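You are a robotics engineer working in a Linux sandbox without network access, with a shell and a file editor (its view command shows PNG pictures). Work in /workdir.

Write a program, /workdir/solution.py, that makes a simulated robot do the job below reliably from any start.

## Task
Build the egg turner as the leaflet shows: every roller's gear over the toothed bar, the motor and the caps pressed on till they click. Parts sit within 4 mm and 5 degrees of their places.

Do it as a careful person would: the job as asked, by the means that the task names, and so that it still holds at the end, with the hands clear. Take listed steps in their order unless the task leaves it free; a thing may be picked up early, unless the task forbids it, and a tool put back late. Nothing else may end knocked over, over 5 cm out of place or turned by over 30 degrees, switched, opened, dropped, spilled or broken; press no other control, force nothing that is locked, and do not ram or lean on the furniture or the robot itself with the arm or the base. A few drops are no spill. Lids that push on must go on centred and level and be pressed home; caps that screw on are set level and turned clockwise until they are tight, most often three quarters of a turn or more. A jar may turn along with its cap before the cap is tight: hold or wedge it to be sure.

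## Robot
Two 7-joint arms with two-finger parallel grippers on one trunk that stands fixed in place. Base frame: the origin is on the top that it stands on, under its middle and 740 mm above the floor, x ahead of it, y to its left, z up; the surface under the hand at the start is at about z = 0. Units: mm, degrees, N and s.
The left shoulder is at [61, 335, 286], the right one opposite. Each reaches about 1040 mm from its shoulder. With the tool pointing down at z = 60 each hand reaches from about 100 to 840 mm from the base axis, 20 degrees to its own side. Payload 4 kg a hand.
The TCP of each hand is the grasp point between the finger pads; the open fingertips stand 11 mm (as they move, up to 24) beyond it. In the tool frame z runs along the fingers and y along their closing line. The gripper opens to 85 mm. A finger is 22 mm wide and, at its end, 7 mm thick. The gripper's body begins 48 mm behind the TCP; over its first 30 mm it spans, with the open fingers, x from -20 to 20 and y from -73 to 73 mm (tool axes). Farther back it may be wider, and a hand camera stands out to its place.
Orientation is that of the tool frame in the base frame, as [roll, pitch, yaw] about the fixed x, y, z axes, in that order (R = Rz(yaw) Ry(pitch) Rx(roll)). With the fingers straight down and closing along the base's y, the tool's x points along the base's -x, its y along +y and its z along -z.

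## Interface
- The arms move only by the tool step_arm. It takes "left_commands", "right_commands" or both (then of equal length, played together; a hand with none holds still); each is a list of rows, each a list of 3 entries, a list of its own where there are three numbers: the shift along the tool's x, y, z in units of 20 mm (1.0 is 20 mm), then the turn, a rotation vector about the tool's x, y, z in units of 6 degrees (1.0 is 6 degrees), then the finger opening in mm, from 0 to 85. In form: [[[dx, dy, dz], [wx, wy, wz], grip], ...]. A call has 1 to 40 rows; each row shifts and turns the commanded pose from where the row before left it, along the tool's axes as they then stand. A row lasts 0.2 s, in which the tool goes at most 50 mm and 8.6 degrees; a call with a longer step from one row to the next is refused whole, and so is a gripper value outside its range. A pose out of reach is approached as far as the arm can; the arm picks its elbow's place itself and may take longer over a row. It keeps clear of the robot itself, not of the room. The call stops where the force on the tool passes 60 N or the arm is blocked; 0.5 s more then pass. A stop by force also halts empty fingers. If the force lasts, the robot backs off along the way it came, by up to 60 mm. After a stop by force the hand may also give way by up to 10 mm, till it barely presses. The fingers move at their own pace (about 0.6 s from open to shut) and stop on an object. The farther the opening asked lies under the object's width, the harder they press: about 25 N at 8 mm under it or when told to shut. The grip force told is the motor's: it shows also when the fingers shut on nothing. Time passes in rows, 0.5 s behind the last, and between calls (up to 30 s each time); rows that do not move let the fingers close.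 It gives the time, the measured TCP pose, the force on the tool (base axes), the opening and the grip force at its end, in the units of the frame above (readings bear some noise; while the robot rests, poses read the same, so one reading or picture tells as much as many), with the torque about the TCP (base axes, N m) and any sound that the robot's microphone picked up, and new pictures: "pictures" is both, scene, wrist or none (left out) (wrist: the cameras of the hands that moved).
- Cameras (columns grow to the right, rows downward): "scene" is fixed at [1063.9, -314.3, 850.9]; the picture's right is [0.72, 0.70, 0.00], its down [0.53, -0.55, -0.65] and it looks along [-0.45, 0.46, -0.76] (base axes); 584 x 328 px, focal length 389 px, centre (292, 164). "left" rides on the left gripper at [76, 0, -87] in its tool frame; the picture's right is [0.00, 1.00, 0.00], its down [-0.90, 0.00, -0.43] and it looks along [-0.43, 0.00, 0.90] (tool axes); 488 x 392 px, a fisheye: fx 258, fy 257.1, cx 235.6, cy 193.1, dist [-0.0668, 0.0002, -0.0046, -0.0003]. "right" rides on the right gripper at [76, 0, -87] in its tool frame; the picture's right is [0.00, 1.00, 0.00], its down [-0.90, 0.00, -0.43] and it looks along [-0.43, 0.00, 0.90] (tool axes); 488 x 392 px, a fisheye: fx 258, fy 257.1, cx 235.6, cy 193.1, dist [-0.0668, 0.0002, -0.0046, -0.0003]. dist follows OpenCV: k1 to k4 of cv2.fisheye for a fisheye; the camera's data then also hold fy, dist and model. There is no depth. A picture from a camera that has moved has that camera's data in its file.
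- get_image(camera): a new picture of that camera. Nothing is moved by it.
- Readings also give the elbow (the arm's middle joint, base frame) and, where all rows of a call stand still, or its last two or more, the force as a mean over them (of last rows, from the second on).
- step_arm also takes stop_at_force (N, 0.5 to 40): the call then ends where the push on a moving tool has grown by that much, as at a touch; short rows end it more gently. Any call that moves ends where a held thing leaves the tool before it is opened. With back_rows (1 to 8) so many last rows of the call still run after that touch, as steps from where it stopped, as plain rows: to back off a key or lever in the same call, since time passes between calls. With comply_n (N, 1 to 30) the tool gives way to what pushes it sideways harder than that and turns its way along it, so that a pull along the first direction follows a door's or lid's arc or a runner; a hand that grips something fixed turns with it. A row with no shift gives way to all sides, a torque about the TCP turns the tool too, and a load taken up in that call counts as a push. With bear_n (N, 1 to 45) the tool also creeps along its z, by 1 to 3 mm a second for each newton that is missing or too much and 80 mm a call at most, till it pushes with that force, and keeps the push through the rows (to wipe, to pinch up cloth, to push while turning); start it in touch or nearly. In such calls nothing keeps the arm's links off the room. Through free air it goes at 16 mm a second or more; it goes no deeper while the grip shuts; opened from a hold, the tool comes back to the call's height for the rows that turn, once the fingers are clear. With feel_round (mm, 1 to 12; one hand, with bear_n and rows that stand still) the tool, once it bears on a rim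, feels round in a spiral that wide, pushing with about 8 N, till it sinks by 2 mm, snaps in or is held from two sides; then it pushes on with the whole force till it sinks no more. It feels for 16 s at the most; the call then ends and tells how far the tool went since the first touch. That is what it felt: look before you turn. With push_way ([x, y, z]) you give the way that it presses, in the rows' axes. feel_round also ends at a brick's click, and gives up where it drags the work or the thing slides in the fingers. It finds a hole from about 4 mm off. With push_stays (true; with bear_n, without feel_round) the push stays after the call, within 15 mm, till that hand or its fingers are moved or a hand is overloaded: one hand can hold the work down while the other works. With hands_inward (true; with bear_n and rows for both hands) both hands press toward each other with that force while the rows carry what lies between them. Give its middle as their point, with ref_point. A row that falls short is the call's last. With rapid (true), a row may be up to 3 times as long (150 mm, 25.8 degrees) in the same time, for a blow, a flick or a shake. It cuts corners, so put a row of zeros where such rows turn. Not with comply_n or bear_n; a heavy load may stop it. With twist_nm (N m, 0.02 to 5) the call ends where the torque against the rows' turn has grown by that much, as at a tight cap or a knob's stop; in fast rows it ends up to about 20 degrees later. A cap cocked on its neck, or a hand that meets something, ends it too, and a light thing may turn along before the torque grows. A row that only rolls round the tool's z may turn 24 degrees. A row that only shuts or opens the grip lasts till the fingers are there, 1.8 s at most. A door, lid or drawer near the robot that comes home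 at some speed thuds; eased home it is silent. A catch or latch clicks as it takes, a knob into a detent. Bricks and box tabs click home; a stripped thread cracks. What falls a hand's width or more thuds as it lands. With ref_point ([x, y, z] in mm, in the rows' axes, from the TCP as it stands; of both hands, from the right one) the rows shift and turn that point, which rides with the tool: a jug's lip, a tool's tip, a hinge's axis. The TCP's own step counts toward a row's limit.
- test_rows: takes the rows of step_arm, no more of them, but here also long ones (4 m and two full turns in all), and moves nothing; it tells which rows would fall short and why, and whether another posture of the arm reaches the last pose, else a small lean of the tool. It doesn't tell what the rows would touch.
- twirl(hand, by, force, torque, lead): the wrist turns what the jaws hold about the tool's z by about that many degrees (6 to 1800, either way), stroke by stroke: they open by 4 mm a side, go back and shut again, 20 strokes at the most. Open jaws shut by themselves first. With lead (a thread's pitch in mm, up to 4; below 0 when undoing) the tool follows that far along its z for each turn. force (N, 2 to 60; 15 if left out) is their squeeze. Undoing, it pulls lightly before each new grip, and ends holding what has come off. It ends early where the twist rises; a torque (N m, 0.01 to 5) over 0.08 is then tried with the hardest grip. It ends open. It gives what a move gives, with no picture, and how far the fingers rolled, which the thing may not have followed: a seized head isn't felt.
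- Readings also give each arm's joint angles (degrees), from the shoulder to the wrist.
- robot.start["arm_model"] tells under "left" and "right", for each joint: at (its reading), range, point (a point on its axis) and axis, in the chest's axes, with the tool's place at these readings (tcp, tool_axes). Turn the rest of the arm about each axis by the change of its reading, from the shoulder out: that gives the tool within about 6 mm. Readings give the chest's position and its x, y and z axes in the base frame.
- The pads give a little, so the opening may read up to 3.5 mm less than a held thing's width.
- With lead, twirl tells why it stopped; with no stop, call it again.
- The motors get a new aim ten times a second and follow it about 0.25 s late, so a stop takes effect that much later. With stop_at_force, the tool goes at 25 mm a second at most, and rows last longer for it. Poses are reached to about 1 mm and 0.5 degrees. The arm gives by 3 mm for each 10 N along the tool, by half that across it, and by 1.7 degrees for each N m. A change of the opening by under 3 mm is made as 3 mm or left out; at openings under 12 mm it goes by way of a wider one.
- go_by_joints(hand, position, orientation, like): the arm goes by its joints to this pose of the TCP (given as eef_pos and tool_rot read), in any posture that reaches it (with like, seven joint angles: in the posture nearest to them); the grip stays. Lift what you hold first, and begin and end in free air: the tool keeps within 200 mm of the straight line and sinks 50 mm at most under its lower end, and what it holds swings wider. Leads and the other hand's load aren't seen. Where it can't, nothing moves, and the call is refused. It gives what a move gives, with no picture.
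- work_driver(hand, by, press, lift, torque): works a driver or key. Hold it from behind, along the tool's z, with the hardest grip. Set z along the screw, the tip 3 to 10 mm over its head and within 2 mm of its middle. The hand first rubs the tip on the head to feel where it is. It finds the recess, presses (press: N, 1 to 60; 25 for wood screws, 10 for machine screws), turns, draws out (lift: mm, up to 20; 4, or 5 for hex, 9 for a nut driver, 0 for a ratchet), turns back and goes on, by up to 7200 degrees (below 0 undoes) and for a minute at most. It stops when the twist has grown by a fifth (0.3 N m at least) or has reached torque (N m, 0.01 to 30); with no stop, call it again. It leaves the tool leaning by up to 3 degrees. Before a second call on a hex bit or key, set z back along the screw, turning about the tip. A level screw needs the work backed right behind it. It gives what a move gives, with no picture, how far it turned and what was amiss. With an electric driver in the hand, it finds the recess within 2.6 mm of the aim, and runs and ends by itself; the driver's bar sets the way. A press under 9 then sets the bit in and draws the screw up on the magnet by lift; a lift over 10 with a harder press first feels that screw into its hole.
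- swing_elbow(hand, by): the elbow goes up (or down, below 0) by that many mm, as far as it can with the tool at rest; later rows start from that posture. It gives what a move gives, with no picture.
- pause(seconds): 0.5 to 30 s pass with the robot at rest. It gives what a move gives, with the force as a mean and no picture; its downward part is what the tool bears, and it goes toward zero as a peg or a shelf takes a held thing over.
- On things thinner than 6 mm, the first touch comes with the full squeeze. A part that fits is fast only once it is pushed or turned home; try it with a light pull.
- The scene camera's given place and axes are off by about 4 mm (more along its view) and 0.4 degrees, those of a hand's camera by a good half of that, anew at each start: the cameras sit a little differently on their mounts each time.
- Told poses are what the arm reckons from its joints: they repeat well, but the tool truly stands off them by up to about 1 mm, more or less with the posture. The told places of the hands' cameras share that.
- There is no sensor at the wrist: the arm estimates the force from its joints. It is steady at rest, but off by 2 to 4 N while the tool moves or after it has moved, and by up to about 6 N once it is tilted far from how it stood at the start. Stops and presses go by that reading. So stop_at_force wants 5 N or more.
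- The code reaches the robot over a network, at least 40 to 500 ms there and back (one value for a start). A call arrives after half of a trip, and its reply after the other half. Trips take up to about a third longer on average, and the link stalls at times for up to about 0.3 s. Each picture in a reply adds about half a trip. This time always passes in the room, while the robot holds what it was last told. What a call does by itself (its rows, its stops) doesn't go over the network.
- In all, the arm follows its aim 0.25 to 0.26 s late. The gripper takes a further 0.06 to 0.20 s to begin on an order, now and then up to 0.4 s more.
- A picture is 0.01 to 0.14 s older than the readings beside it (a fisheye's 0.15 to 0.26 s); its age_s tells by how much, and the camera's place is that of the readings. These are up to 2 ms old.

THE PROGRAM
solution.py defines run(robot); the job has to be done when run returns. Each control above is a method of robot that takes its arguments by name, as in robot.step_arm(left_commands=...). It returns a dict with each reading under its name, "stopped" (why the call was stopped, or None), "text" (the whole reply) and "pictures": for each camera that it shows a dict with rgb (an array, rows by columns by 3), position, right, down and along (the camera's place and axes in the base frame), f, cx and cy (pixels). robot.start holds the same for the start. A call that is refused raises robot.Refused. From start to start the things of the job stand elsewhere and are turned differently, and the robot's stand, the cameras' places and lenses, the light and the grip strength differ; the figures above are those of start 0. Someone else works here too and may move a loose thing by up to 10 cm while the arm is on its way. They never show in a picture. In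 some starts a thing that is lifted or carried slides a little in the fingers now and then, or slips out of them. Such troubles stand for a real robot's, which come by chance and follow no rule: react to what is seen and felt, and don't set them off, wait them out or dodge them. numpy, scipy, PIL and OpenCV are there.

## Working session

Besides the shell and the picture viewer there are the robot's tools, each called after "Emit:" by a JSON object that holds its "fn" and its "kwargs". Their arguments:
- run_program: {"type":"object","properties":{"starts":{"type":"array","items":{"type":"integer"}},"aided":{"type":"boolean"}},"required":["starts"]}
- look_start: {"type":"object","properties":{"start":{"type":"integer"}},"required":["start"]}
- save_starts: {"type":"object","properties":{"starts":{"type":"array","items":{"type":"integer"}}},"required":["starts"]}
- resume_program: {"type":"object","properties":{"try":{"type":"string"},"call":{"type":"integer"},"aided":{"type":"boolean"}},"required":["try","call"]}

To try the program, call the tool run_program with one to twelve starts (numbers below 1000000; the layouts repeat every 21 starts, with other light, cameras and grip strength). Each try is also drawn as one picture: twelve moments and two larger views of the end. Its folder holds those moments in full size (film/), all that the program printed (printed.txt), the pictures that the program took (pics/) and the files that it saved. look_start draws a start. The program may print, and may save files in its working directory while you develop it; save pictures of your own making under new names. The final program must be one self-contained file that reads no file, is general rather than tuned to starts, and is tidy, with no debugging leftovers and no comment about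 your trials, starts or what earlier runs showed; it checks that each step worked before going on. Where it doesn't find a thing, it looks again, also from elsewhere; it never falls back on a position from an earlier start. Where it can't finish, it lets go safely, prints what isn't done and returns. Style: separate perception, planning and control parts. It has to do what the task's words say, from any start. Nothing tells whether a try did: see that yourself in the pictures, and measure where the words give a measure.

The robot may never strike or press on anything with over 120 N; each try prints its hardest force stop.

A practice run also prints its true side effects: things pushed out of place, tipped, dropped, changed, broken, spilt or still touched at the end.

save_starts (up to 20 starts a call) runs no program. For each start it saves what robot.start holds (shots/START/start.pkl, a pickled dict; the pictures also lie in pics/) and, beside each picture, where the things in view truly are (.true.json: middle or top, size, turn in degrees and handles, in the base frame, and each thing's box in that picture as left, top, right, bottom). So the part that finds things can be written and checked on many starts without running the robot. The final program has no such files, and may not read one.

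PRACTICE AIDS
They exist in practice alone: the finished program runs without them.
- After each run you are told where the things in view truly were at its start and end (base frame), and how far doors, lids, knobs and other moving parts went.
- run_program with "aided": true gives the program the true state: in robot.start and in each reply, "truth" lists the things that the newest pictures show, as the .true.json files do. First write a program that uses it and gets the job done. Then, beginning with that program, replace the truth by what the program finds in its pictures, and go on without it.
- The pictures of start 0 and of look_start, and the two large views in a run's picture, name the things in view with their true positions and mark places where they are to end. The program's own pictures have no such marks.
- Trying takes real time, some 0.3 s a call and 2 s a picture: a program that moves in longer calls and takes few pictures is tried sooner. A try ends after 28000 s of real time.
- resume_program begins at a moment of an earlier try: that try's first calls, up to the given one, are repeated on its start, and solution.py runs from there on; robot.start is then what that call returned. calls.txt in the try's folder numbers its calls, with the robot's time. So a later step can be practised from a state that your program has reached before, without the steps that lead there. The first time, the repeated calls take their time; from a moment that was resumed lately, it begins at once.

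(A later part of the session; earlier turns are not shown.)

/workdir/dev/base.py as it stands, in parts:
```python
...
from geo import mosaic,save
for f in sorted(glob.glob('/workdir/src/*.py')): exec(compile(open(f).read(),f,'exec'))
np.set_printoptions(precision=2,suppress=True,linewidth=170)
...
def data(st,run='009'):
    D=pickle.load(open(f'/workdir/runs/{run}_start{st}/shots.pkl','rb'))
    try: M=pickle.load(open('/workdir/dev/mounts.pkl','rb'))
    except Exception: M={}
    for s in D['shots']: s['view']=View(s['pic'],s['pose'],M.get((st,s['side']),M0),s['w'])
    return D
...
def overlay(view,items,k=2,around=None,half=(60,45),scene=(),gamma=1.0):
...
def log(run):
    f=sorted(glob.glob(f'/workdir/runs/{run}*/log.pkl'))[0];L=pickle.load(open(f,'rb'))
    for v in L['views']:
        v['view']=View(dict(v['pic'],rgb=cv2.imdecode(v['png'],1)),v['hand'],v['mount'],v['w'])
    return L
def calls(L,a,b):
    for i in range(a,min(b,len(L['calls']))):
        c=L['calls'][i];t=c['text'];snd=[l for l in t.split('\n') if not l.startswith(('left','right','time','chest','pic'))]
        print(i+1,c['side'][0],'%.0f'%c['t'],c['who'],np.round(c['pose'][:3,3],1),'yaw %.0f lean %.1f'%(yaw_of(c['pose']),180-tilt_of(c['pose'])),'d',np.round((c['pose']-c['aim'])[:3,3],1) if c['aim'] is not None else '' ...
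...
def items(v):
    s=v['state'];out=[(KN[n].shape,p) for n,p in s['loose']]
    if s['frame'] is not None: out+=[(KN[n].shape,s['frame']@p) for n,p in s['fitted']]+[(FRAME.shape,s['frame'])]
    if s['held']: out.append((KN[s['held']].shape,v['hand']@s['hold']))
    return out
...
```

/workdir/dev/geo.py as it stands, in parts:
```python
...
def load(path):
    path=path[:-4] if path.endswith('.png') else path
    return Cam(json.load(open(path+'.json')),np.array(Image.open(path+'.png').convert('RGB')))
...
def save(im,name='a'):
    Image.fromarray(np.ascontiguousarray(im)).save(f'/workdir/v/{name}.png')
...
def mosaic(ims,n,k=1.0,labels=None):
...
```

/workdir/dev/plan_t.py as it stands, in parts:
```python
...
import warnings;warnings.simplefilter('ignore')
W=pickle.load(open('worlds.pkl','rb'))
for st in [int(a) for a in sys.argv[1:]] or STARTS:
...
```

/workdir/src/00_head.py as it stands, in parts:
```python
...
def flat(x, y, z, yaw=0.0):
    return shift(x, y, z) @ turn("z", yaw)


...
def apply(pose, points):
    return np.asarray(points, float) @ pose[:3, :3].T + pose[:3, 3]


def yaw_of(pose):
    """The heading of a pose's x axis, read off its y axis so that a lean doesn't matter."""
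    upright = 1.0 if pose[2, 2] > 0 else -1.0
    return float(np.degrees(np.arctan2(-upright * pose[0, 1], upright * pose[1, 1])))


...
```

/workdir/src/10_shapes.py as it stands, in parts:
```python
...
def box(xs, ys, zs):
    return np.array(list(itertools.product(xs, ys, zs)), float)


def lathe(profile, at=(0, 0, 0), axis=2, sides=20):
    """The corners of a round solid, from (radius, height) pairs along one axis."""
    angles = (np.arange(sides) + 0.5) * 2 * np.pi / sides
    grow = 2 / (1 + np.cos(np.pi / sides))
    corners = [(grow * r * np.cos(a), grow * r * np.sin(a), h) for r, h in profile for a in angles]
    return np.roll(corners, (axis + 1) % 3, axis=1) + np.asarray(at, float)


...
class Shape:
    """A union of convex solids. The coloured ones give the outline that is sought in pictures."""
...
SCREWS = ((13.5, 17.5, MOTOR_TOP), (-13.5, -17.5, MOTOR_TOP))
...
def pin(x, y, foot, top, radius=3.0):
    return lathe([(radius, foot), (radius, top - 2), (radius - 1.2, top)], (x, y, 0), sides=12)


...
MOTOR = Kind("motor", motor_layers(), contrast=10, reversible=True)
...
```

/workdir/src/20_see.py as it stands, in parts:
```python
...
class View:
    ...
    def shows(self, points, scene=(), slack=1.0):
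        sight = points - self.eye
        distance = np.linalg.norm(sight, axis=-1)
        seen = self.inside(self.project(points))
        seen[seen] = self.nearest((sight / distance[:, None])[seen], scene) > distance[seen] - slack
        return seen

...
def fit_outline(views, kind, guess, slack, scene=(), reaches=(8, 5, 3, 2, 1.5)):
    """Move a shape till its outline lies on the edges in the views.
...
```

View /workdir/v/a.png

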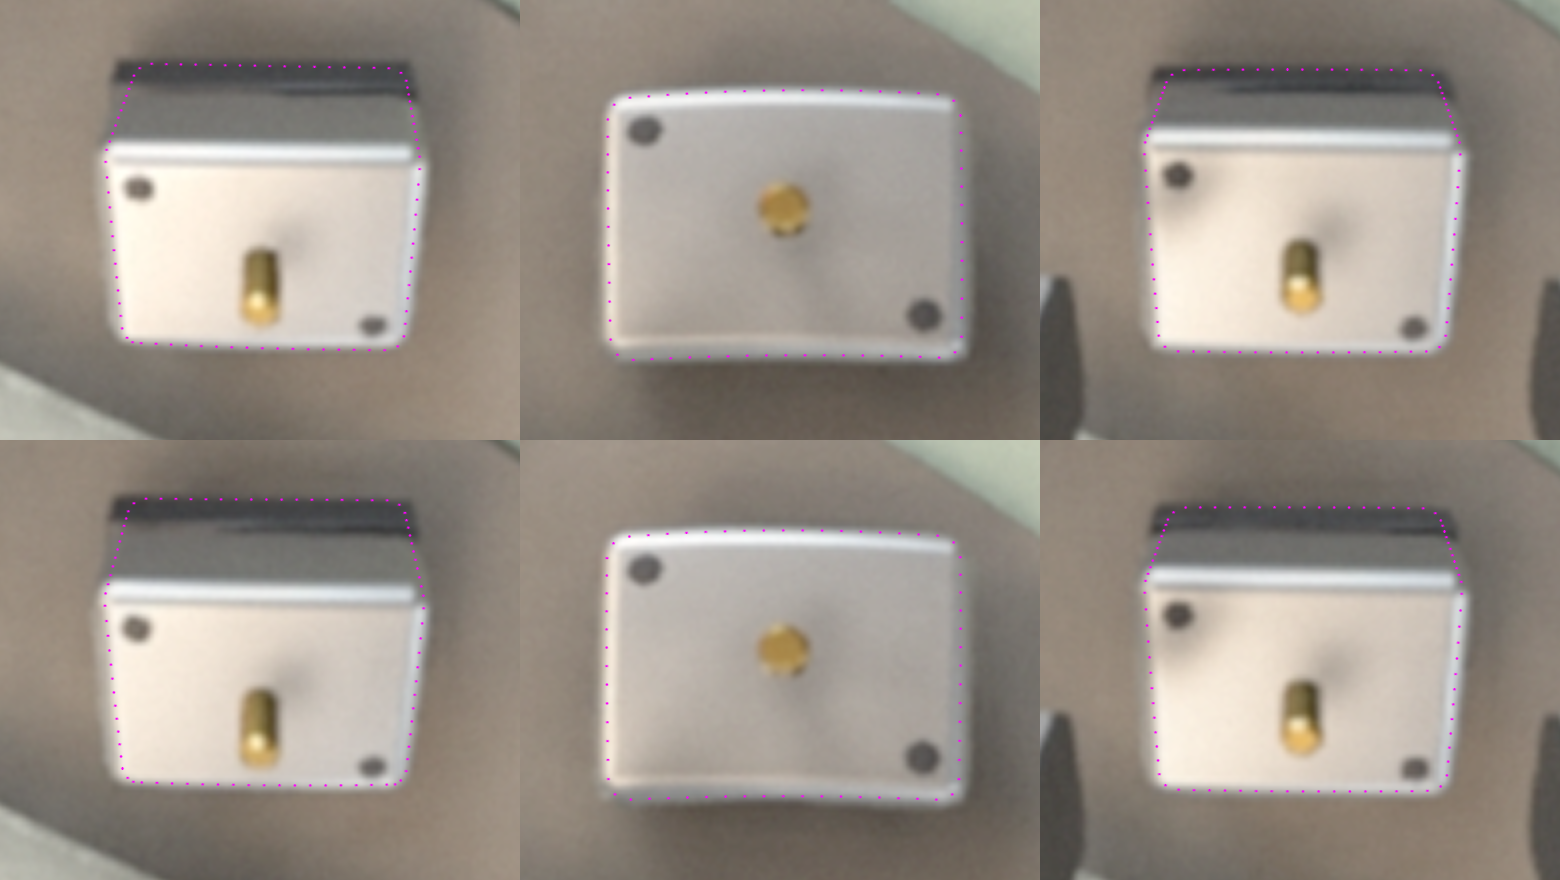

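```bash
cd /workdir; head -8 runs/011_start14/printed.txt; grep -E "Trouble|check|pressed|down|touch|pushed" runs/011_start3/printed.txt | cut -c1-120 | head -48; cd dev; cat > t.py <<'EOF'
from base import *
L=log('011_start14');V=L['views'];ims=[]
for i in (14,15,16,17,75,76):
    v=V[i];s=V[i+1]['state'] if V[i+1]['state']['held'] else v['state'];it=items(dict(v,state=s))
    ims.append(overlay(v['view'],it[-2:],k=1 if 0 else 2,scene=it)[40:740,200:780])
save(mosaic(ims,3))
EOF
python t.py
```

```text
[c16 v13 t100] pick left toothed bar cost 0.0 [580. 380.  19.]
  held 0.96 106 [-1.8  0.1  2.2  0.   1.   0. ]
  held 0.98 108 [-0.9 -0.1  0.8  0.1  0.4  0.1]
  down toothed bar [ 0.5 -0.8 -0.9] [ 0.5 -1.1  1.8] False
  held 0.94 68 [ 0.2  0.1 -0.2  0.  -0.1 -0.1]
  gap 1.8448814126008277
  check toothed bar 0.96 138 [-1.8  0.1 -0.   0.1  0.8 -0.1] 2.7
[c33 v19 t135] pick left roller cost 0.0 [ 555. -136.   24.]
  down toothed bar [-0.4 -0.4 -0.6] [ 1.6 -1.8  1.9] False
  check toothed bar 0.97 139 [ 0.3  0.1 -0.5  0.   0.6 -0.1] 2.1
  down roller [-0.3  0.4  0.8] [ 1.3 -0.1  5.2] False
  check roller 1.0 115 [ 0.3  0.3 -1.6  0.  -0.4  0.1] 2.1
  down roller [ 0.   0.5 -0.8] [0.  0.3 0. ] False
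  check roller 0.99 115 [-1.4 -0.3 -1.6  0.  -0.6  0. ] 3.0
  down roller [ 0.8  0.1 16. ] [0.1 1.  0.6] True
Trouble: the roller didn't go down into its place.
  down roller [ 0.1  0.2 16.3] [-0.4  0.1  2.3] True
Trouble: the roller didn't go down into its place.
  down roller [ 0.9  0.1 14.9] [-0.4  2.   0.2] True
Trouble: the roller didn't go down into its place.
[c91 v38 t239] set_down 
  down roller [ 1.4  0.5 14.9] [-1.  -1.3  0.7] True
Trouble: the roller didn't go down into its place.
  down roller [ 0.   0.5 -1.3] [0.8 1.9 0.3] False
  check roller 1.0 115 [-1.1 -0.5 -1.5  0.  -0.6 -0. ] 2.7
  down roller [-0.5  0.3 -0.3] [1.9 1.1 0.5] False
  check roller 1.0 115 [ 0.1 -0.4 -1.4  0.  -0.5  0.1] 2.3
  down roller [-0.3  0.2 -0.1] [ 0.1 -0.6  0.8] False
  check roller 1.0 115 [-0.3 -0.1 -1.4  0.   0.1  0. ] 1.6
  down roller [-0.   0.1  0.6] [ 0.4 -1.4 -1.2] False
Trouble: the roller didn't go down into its place.
  down roller [ 0.6  0.2 14.5] [-1.1 -0.8 -1.6] True
Trouble: the roller didn't go down into its place.
  down roller [ 0.3  0.1 -0.1] [-0.2  0.5  1. ] False
Trouble: the roller didn't go down into its place.
[c188 v68 t417] set_down 
  down roller [-0.7  0.2 -0.6] [-0.1 -0.6 -0.1] False
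Trouble: the roller didn't go down into its place.
  down roller [ 1.5 -0.2 12.3] [ 0.   0.  -0.8] True
Trouble: the roller didn't go down into its place.
  down roller [ 0.1 -0.4 -0.1] [ 0.9 -0.4 -0.4] False
Trouble: the roller didn't go down into its place.
[c224 v78 t481] set_down 
  down roller [ 0.3 -0.2 -0.7] [ 0.9 -0.2  0. ] False
  check roller 1.0 115 [-0.4  0.  -1.5  0.   0.2 -0.1] 1.8
  down keeper strip [ 0.4 -0.2 -0.3] [0.9 0.7 2.9] False
  check keeper strip 1.0 272 [ 0.5 -0.5 -0.2 -0.   0.7  0.1] 2.0
  down keeper strip [-0.1 -0.2  0.1] [ 0.7 -0.9  1.3] False
  check keeper strip 0.96 272 [ 0.3 -0.1 -0.6 -0.   0.6  0. ] 1.9
  down cap [-0.3  0.   2.2] [ 1.1 -1.   2.5] True
  pressed 1 [0.2 0.1 0.2] [-0.2 -2.5  4.9]
  check cap 0.85 48 [ 0.3 -0.7  0.1 -0.   0.  -0. ] 0.8
  down cap [ 0.3 -0.2  0.7] [-0.2  1.   2.7] True
  pressed 1 [ 0.5  0.3 -0.2] [-1.8  1.6  6.4]
  check cap 0.94 48 [ 0.  -0.3  0.1  0.   0.  -0. ] 0.3
  down cap [ 0.4 -0.2  0.9] [0.1 0.6 0.6] True
```

View /workdir/v/a.png

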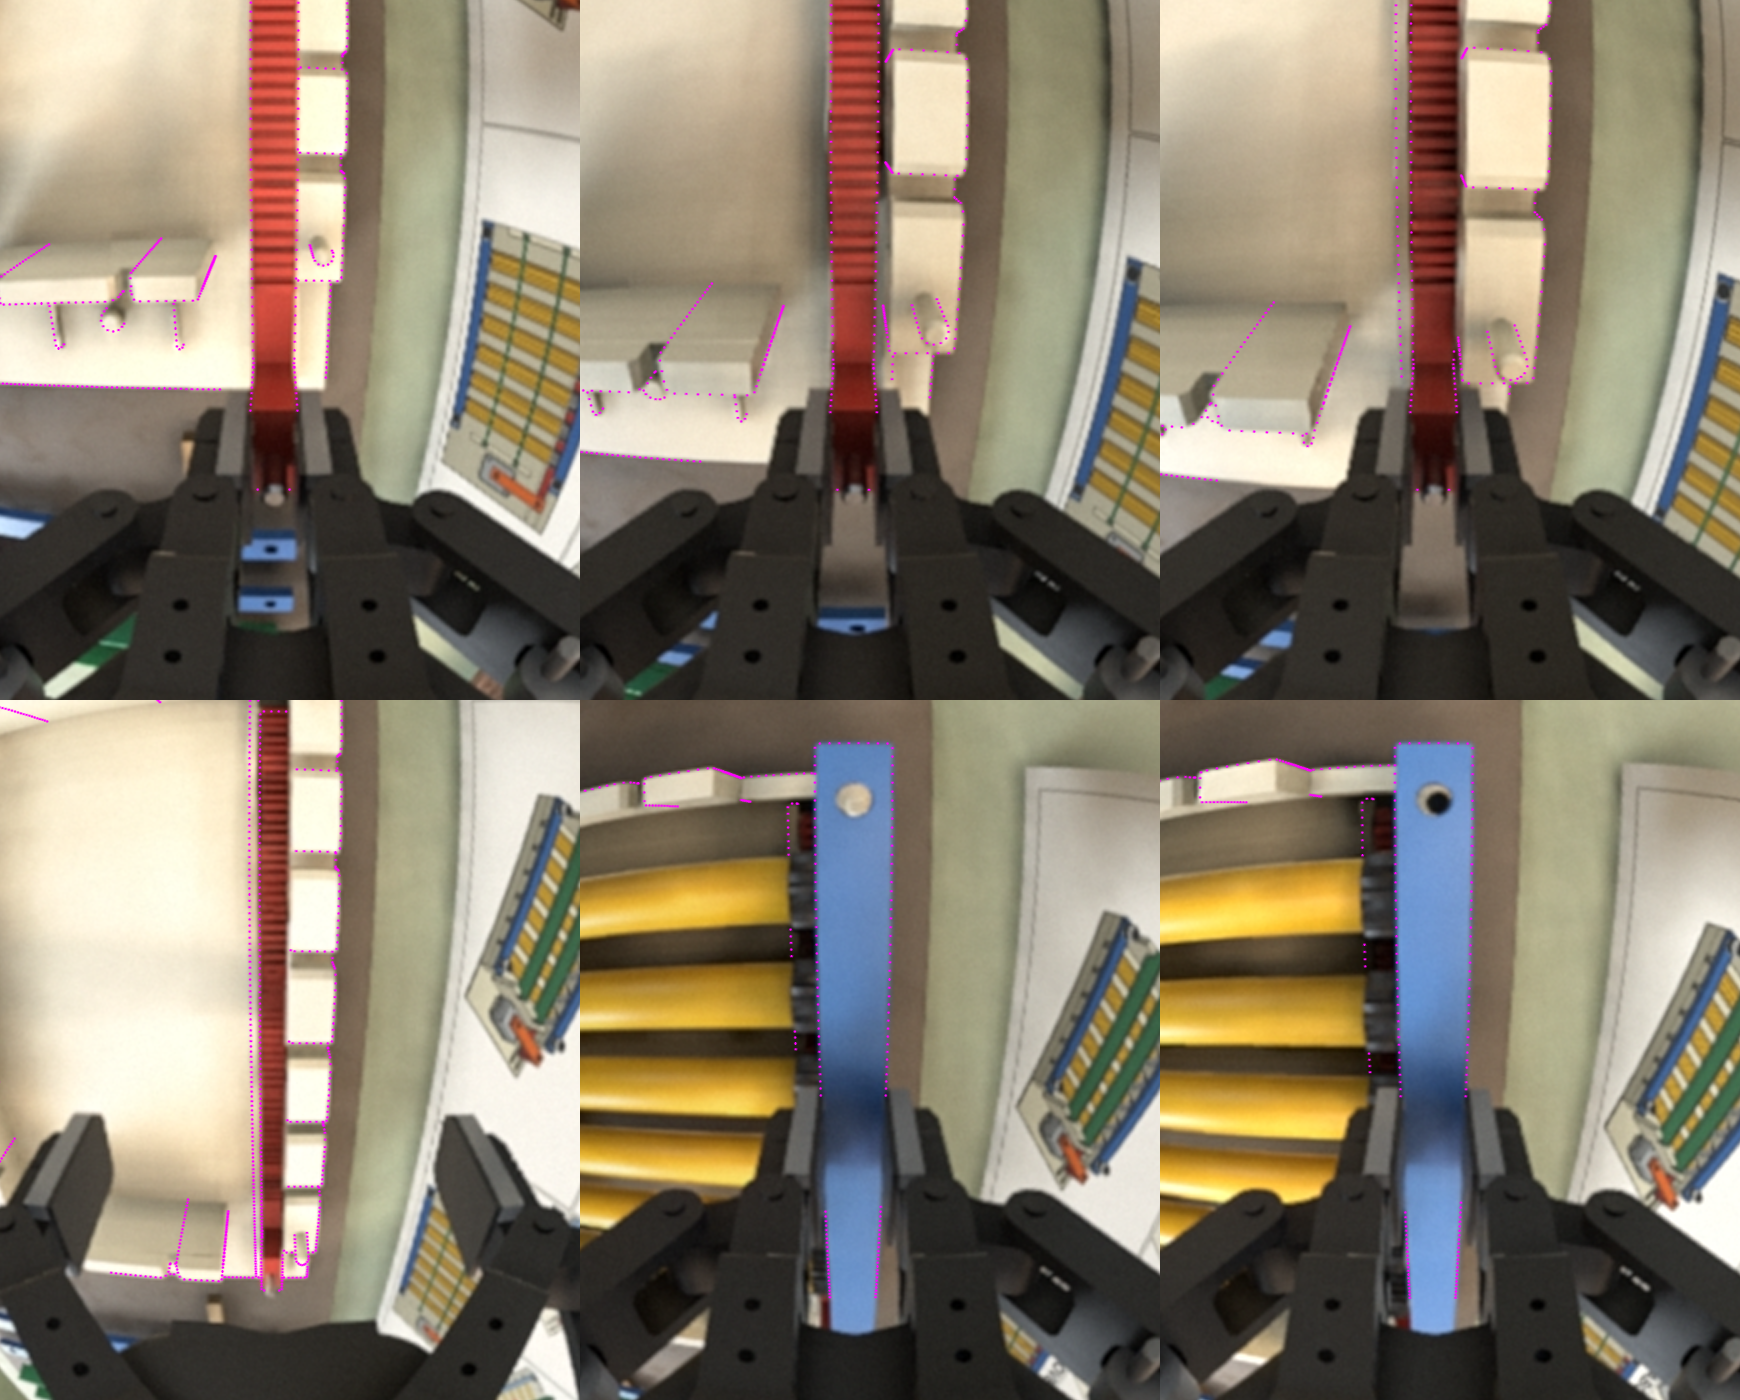

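```bash
cd /workdir; cat > dev/ed.py <<'EOF'
import glob
def sub(a,b):
    hits=[f for f in sorted(glob.glob('/workdir/src/*.py'))+['/workdir/dev/hook.py'] if a in open(f).read()]
    assert len(hits)==1 and open(hits[0]).read().count(a)==1,(hits,a)
    s=open(hits[0]).read();open(hits[0],'w').write(s.replace(a,b))
def between(a,b,new):
    hits=[f for f in sorted(glob.glob('/workdir/src/*.py')) if a in open(f).read()]
    assert len(hits)==1,(hits,a)
    s=open(hits[0]).read();i=s.index(a);j=s.index(b,i+1) if b else len(s)
    open(hits[0],'w').write(s[:i]+new+s[j:])
EOF
cd dev; cat > t.py <<'EOF'
from base import *
L=log('011_start14');V=L['views'];L3=log('011_start3')
sets=[]
for LL in (L,L3):
    V=LL['views'];idx=[i for i,v in enumerate(V[:-1]) if v['who'][0]=='pick' and np.linalg.norm([p for n,p in v['state']['loose'] if n=='motor'][0][:2,3]-v['hand'][:2,3])<30]
    for i in idx[:3]:
        sets.append(([V[k]['view'] for k in (i-2,i-1,i)],[p for n,p in V[i+1]['state']['loose'] if n=='motor'][0]))
def layers(r,top,sx,sy,st):
    pts=[]
    for a in (0,30,60,90):
        d=r*(1-np.cos(np.radians(a)));z=top-r+r*np.sin(np.radians(a))
        pts.append(box((d-20,20-d),(d-25,25-d),[z]))
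    body=np.vstack(pts+[box((-20,20),(-25,25),[0])]);shaft=pin(0,0,top,st)
    screws=[lathe([(2.2,0),(2.2,0.2)],at,sides=12) for at in ((sx,sy,top),(-sx,-sy,top))]
    return ((Shape([body],[shaft],spacing=2.5),"any"),(Shape([shaft],spacing=1),"yellow"),(Shape(screws,[shaft]),"dark"))
for prm in [(3,30,13.5,17.5,43.5),(4,30,13.5,17.5,43.5),(5,30,13.5,17.5,43.5),(4,30,14,18,43),(4,29,14,18,43),(4,31,14,18,43),(4,30,14,19,43)]:
    K=dataclasses.replace(MOTOR,layers=layers(*prm))
    f=[fit_outline(v,K,flat(*p[:3,3],yaw_of(p)),(3,3,3,.05,.05,5),(),(4,3,2,1.5)) for v,p in sets]
    print(prm,np.array([x.support for x in f]),np.array([x.pose[2,3] for x in f]))
f=[fit_outline(v,MOTOR,flat(*p[:3,3],yaw_of(p)),(3,3,3,.05,.05,5),(),(4,3,2,1.5)) for v,p in sets];print(np.array([x.support for x in f]))
calls(L,60,66)
EOF
python t.py
```

```text
(3, 30, 13.5, 17.5, 43.5) [0.61 0.59 0.61 0.   0.58 0.52] [ 8.68  8.72  8.53 10.85  6.83  7.62]
(4, 30, 13.5, 17.5, 43.5) [0.63 0.62 0.64 0.   0.61 0.57] [ 8.88  8.99  8.79 10.85  7.37  7.75]
(5, 30, 13.5, 17.5, 43.5) [0.64 0.64 0.63 0.   0.63 0.61] [ 9.04  9.16  8.99 10.85  7.9   8.03]
(4, 30, 14, 18, 43) [0.61 0.6  0.6  0.   0.59 0.52] [ 8.79  8.9   8.62 10.85  6.59  7.36]
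(4, 29, 14, 18, 43) [0.59 0.6  0.59 0.   0.6  0.57] [ 9.2   9.28  9.04 10.85  7.5   7.89]
(4, 31, 14, 18, 43) [0.57 0.57 0.56 0.   0.58 0.5 ] [ 8.15  8.15  7.94 10.85  5.65  6.59]
(4, 30, 14, 19, 43) [0.56 0.53 0.56 0.   0.58 0.47] [ 8.62  8.62  8.59 10.85  6.29  6.9 ]
[0.57 0.61 0.59 0.   0.61 0.61]
61 l 187 go<look [538.5 203.7  54.1] yaw -0 lean 1.7 d [0.2 0.  0.2] w 21.6 F [-0.8 -0.3 -0.6] 
62 l 188 let_go<insert [538.1 202.9  53.8] yaw -0 lean 1.5 d [-0.4 -0.8 -0.3] w 27.2 F [-1.1 -0.6  0.5] 
63 l 190 let_go<insert [538.7 202.8  78.3] yaw -0 lean 1.6 d [ 0.6 -0.1 -0.5] w 27.2 F [-1.6  0.5  0.2] 
64 l 192 go<travel [547.2 203.6 145.8] yaw -0 lean 0.1 d [-0.1  0.2  0.1] w 84.8 F [-1.5 -1.1 -1.1] 
65 l 195 go<travel [ 452.1 -126.8  168.4] yaw 80 lean 0.3 d [ 0.  -0.  -0.4] w 84.8 F [-1.8  0.4  0.2] 
66 l 198 go<travel [ 451.  -125.8   69.4] yaw 90 lean 1.5 d [ 0.3  0.4 -0.7] w 31.6 F [-1.7 -0.1  1.3] 
```

```bash
cd /workdir/dev; cat > t.py <<'EOF'
from base import *
sets=[]
for r in ('011_start14','011_start3'):
    V=log(r)['views'];idx=[i for i,v in enumerate(V[:-1]) if v['who'][0]=='pick' and np.linalg.norm([p for n,p in v['state']['loose'] if n=='motor'][0][:2,3]-v['hand'][:2,3])<30]
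    for i in idx[-2:]:
        sets.append(([V[k]['view'] for k in (i-2,i-1,i)],[p for n,p in V[i+1]['state']['loose'] if n=='motor'][0]))
W=pickle.load(open('worlds.pkl','rb'))
for st in (0,1,2,4,5,8,18,19):
    D=data(st);p=[p for n,p in W[st][2] if n=='motor'][0]
    vs=[s['view'] for s in D['shots']];vs=[v for v in vs if v.shows(apply(p,[(0,0,30)])).all()];vs.sort(key=lambda v:np.linalg.norm(v.eye-p[:3,3]))
    sets.append((vs[:3],p))
def rounded(r,top,low):
    pts=[]
    for a in (0,30,60,90):
        d=r*(1-np.cos(np.radians(a)));z=top-r+r*np.sin(np.radians(a))
        if a>=low: pts.append(box((d-20,20-d),(d-25,25-d),[z]))
    return np.vstack(pts)
shaft=pin(0,0,30,43.3);screws=[lathe([(2.2,0),(2.2,0.2)],at,sides=12) for at in SCREWS]
rest=((Shape([shaft],spacing=1),"yellow"),(Shape(screws,[shaft]),"dark"))
for r,low,col in [(3,30,'any'),(4,30,'any'),(3,30,'white'),(4,30,'white'),(5,30,'white'),(3,60,'white'),(4,0,'white')]:
    K=dataclasses.replace(MOTOR,layers=((Shape([rounded(r,30,low)],[shaft],spacing=2.5),col),)+rest)
    f=[fit_outline(v,K,flat(*p[:3,3],yaw_of(p)),(3,3,3,.05,.05,5),(),(4,3,2,1.5)) for v,p in sets]
    print(r,low,col,np.array([x.support for x in f]),np.array([x.pose[2,3] for x in f]).round(1))
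f=[fit_outline(v,MOTOR,flat(*p[:3,3],yaw_of(p)),(3,3,3,.05,.05,5),(),(4,3,2,1.5)) for v,p in sets];print(np.array([x.support for x in f]))
K=dataclasses.replace(MOTOR,layers=((Shape([rounded(4,30,30)],[shaft],spacing=2.5),'white'),)+rest)
ims=[]
for v,p in sets:
    f=fit_outline(v,K,flat(*p[:3,3],yaw_of(p)),(3,3,3,.05,.05,5),(),(4,3,2,1.5))
    ims.append(overlay(v[0],[(s,f.pose) for s,_ in K.layers],k=3,around=apply(p,(0,0,20)),half=(55,50),gamma=0.8))
save(mosaic(ims,4))
EOF
python t.py
```

```text
3 30 any [0.61 0.62 0.46 0.51 0.83 0.73 0.86 0.8  0.74 0.72 0.84 0.88] [8.6 8.6 5.9 7.6 9.5 8.3 8.8 8.8 9.9 9.6 8.6 8.8]
4 30 any [0.65 0.66 0.48 0.58 0.86 0.75 0.85 0.75 0.76 0.73 0.84 0.88] [ 8.9  8.8  6.9  7.8  9.9  8.8  9.2  9.  10.3 10.   8.9  9.2]
3 30 white [0.63 0.63 0.47 0.51 0.81 0.68 0.86 0.81 0.71 0.69 0.75 0.88] [8.6 8.6 5.9 7.6 9.5 8.3 8.8 8.7 9.9 9.7 8.6 8.8]
4 30 white [0.65 0.67 0.49 0.58 0.84 0.69 0.87 0.81 0.73 0.71 0.76 0.88] [ 8.9  8.8  6.7  7.8  9.9  8.7  9.2  8.9 10.3 10.   8.9  9.2]
5 30 white [0.65 0.68 0.49 0.67 0.82 0.71 0.84 0.79 0.74 0.71 0.77 0.86] [ 9.   9.   7.5  8.1 10.3  9.1  9.6  9.  10.6 10.3  9.1  9.7]
3 60 white [0.56 0.6  0.5  0.58 0.58 0.61 0.66 0.64 0.59 0.51 0.62 0.7 ] [ 9.   9.   8.1  7.8  9.2  8.9  8.5  9.3  9.6 10.6  8.9  9.4]
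4 0 white [0.58 0.58 0.44 0.5  0.75 0.67 0.77 0.78 0.59 0.59 0.67 0.82] [ 9.4  9.1  6.3  7.6 11.1  9.5 10.3  9.6 10.5 10.9  9.8  9.9]
[0.61 0.56 0.39 0.54 0.6  0.63 0.63 0.62 0.54 0.55 0.54 0.65]
```

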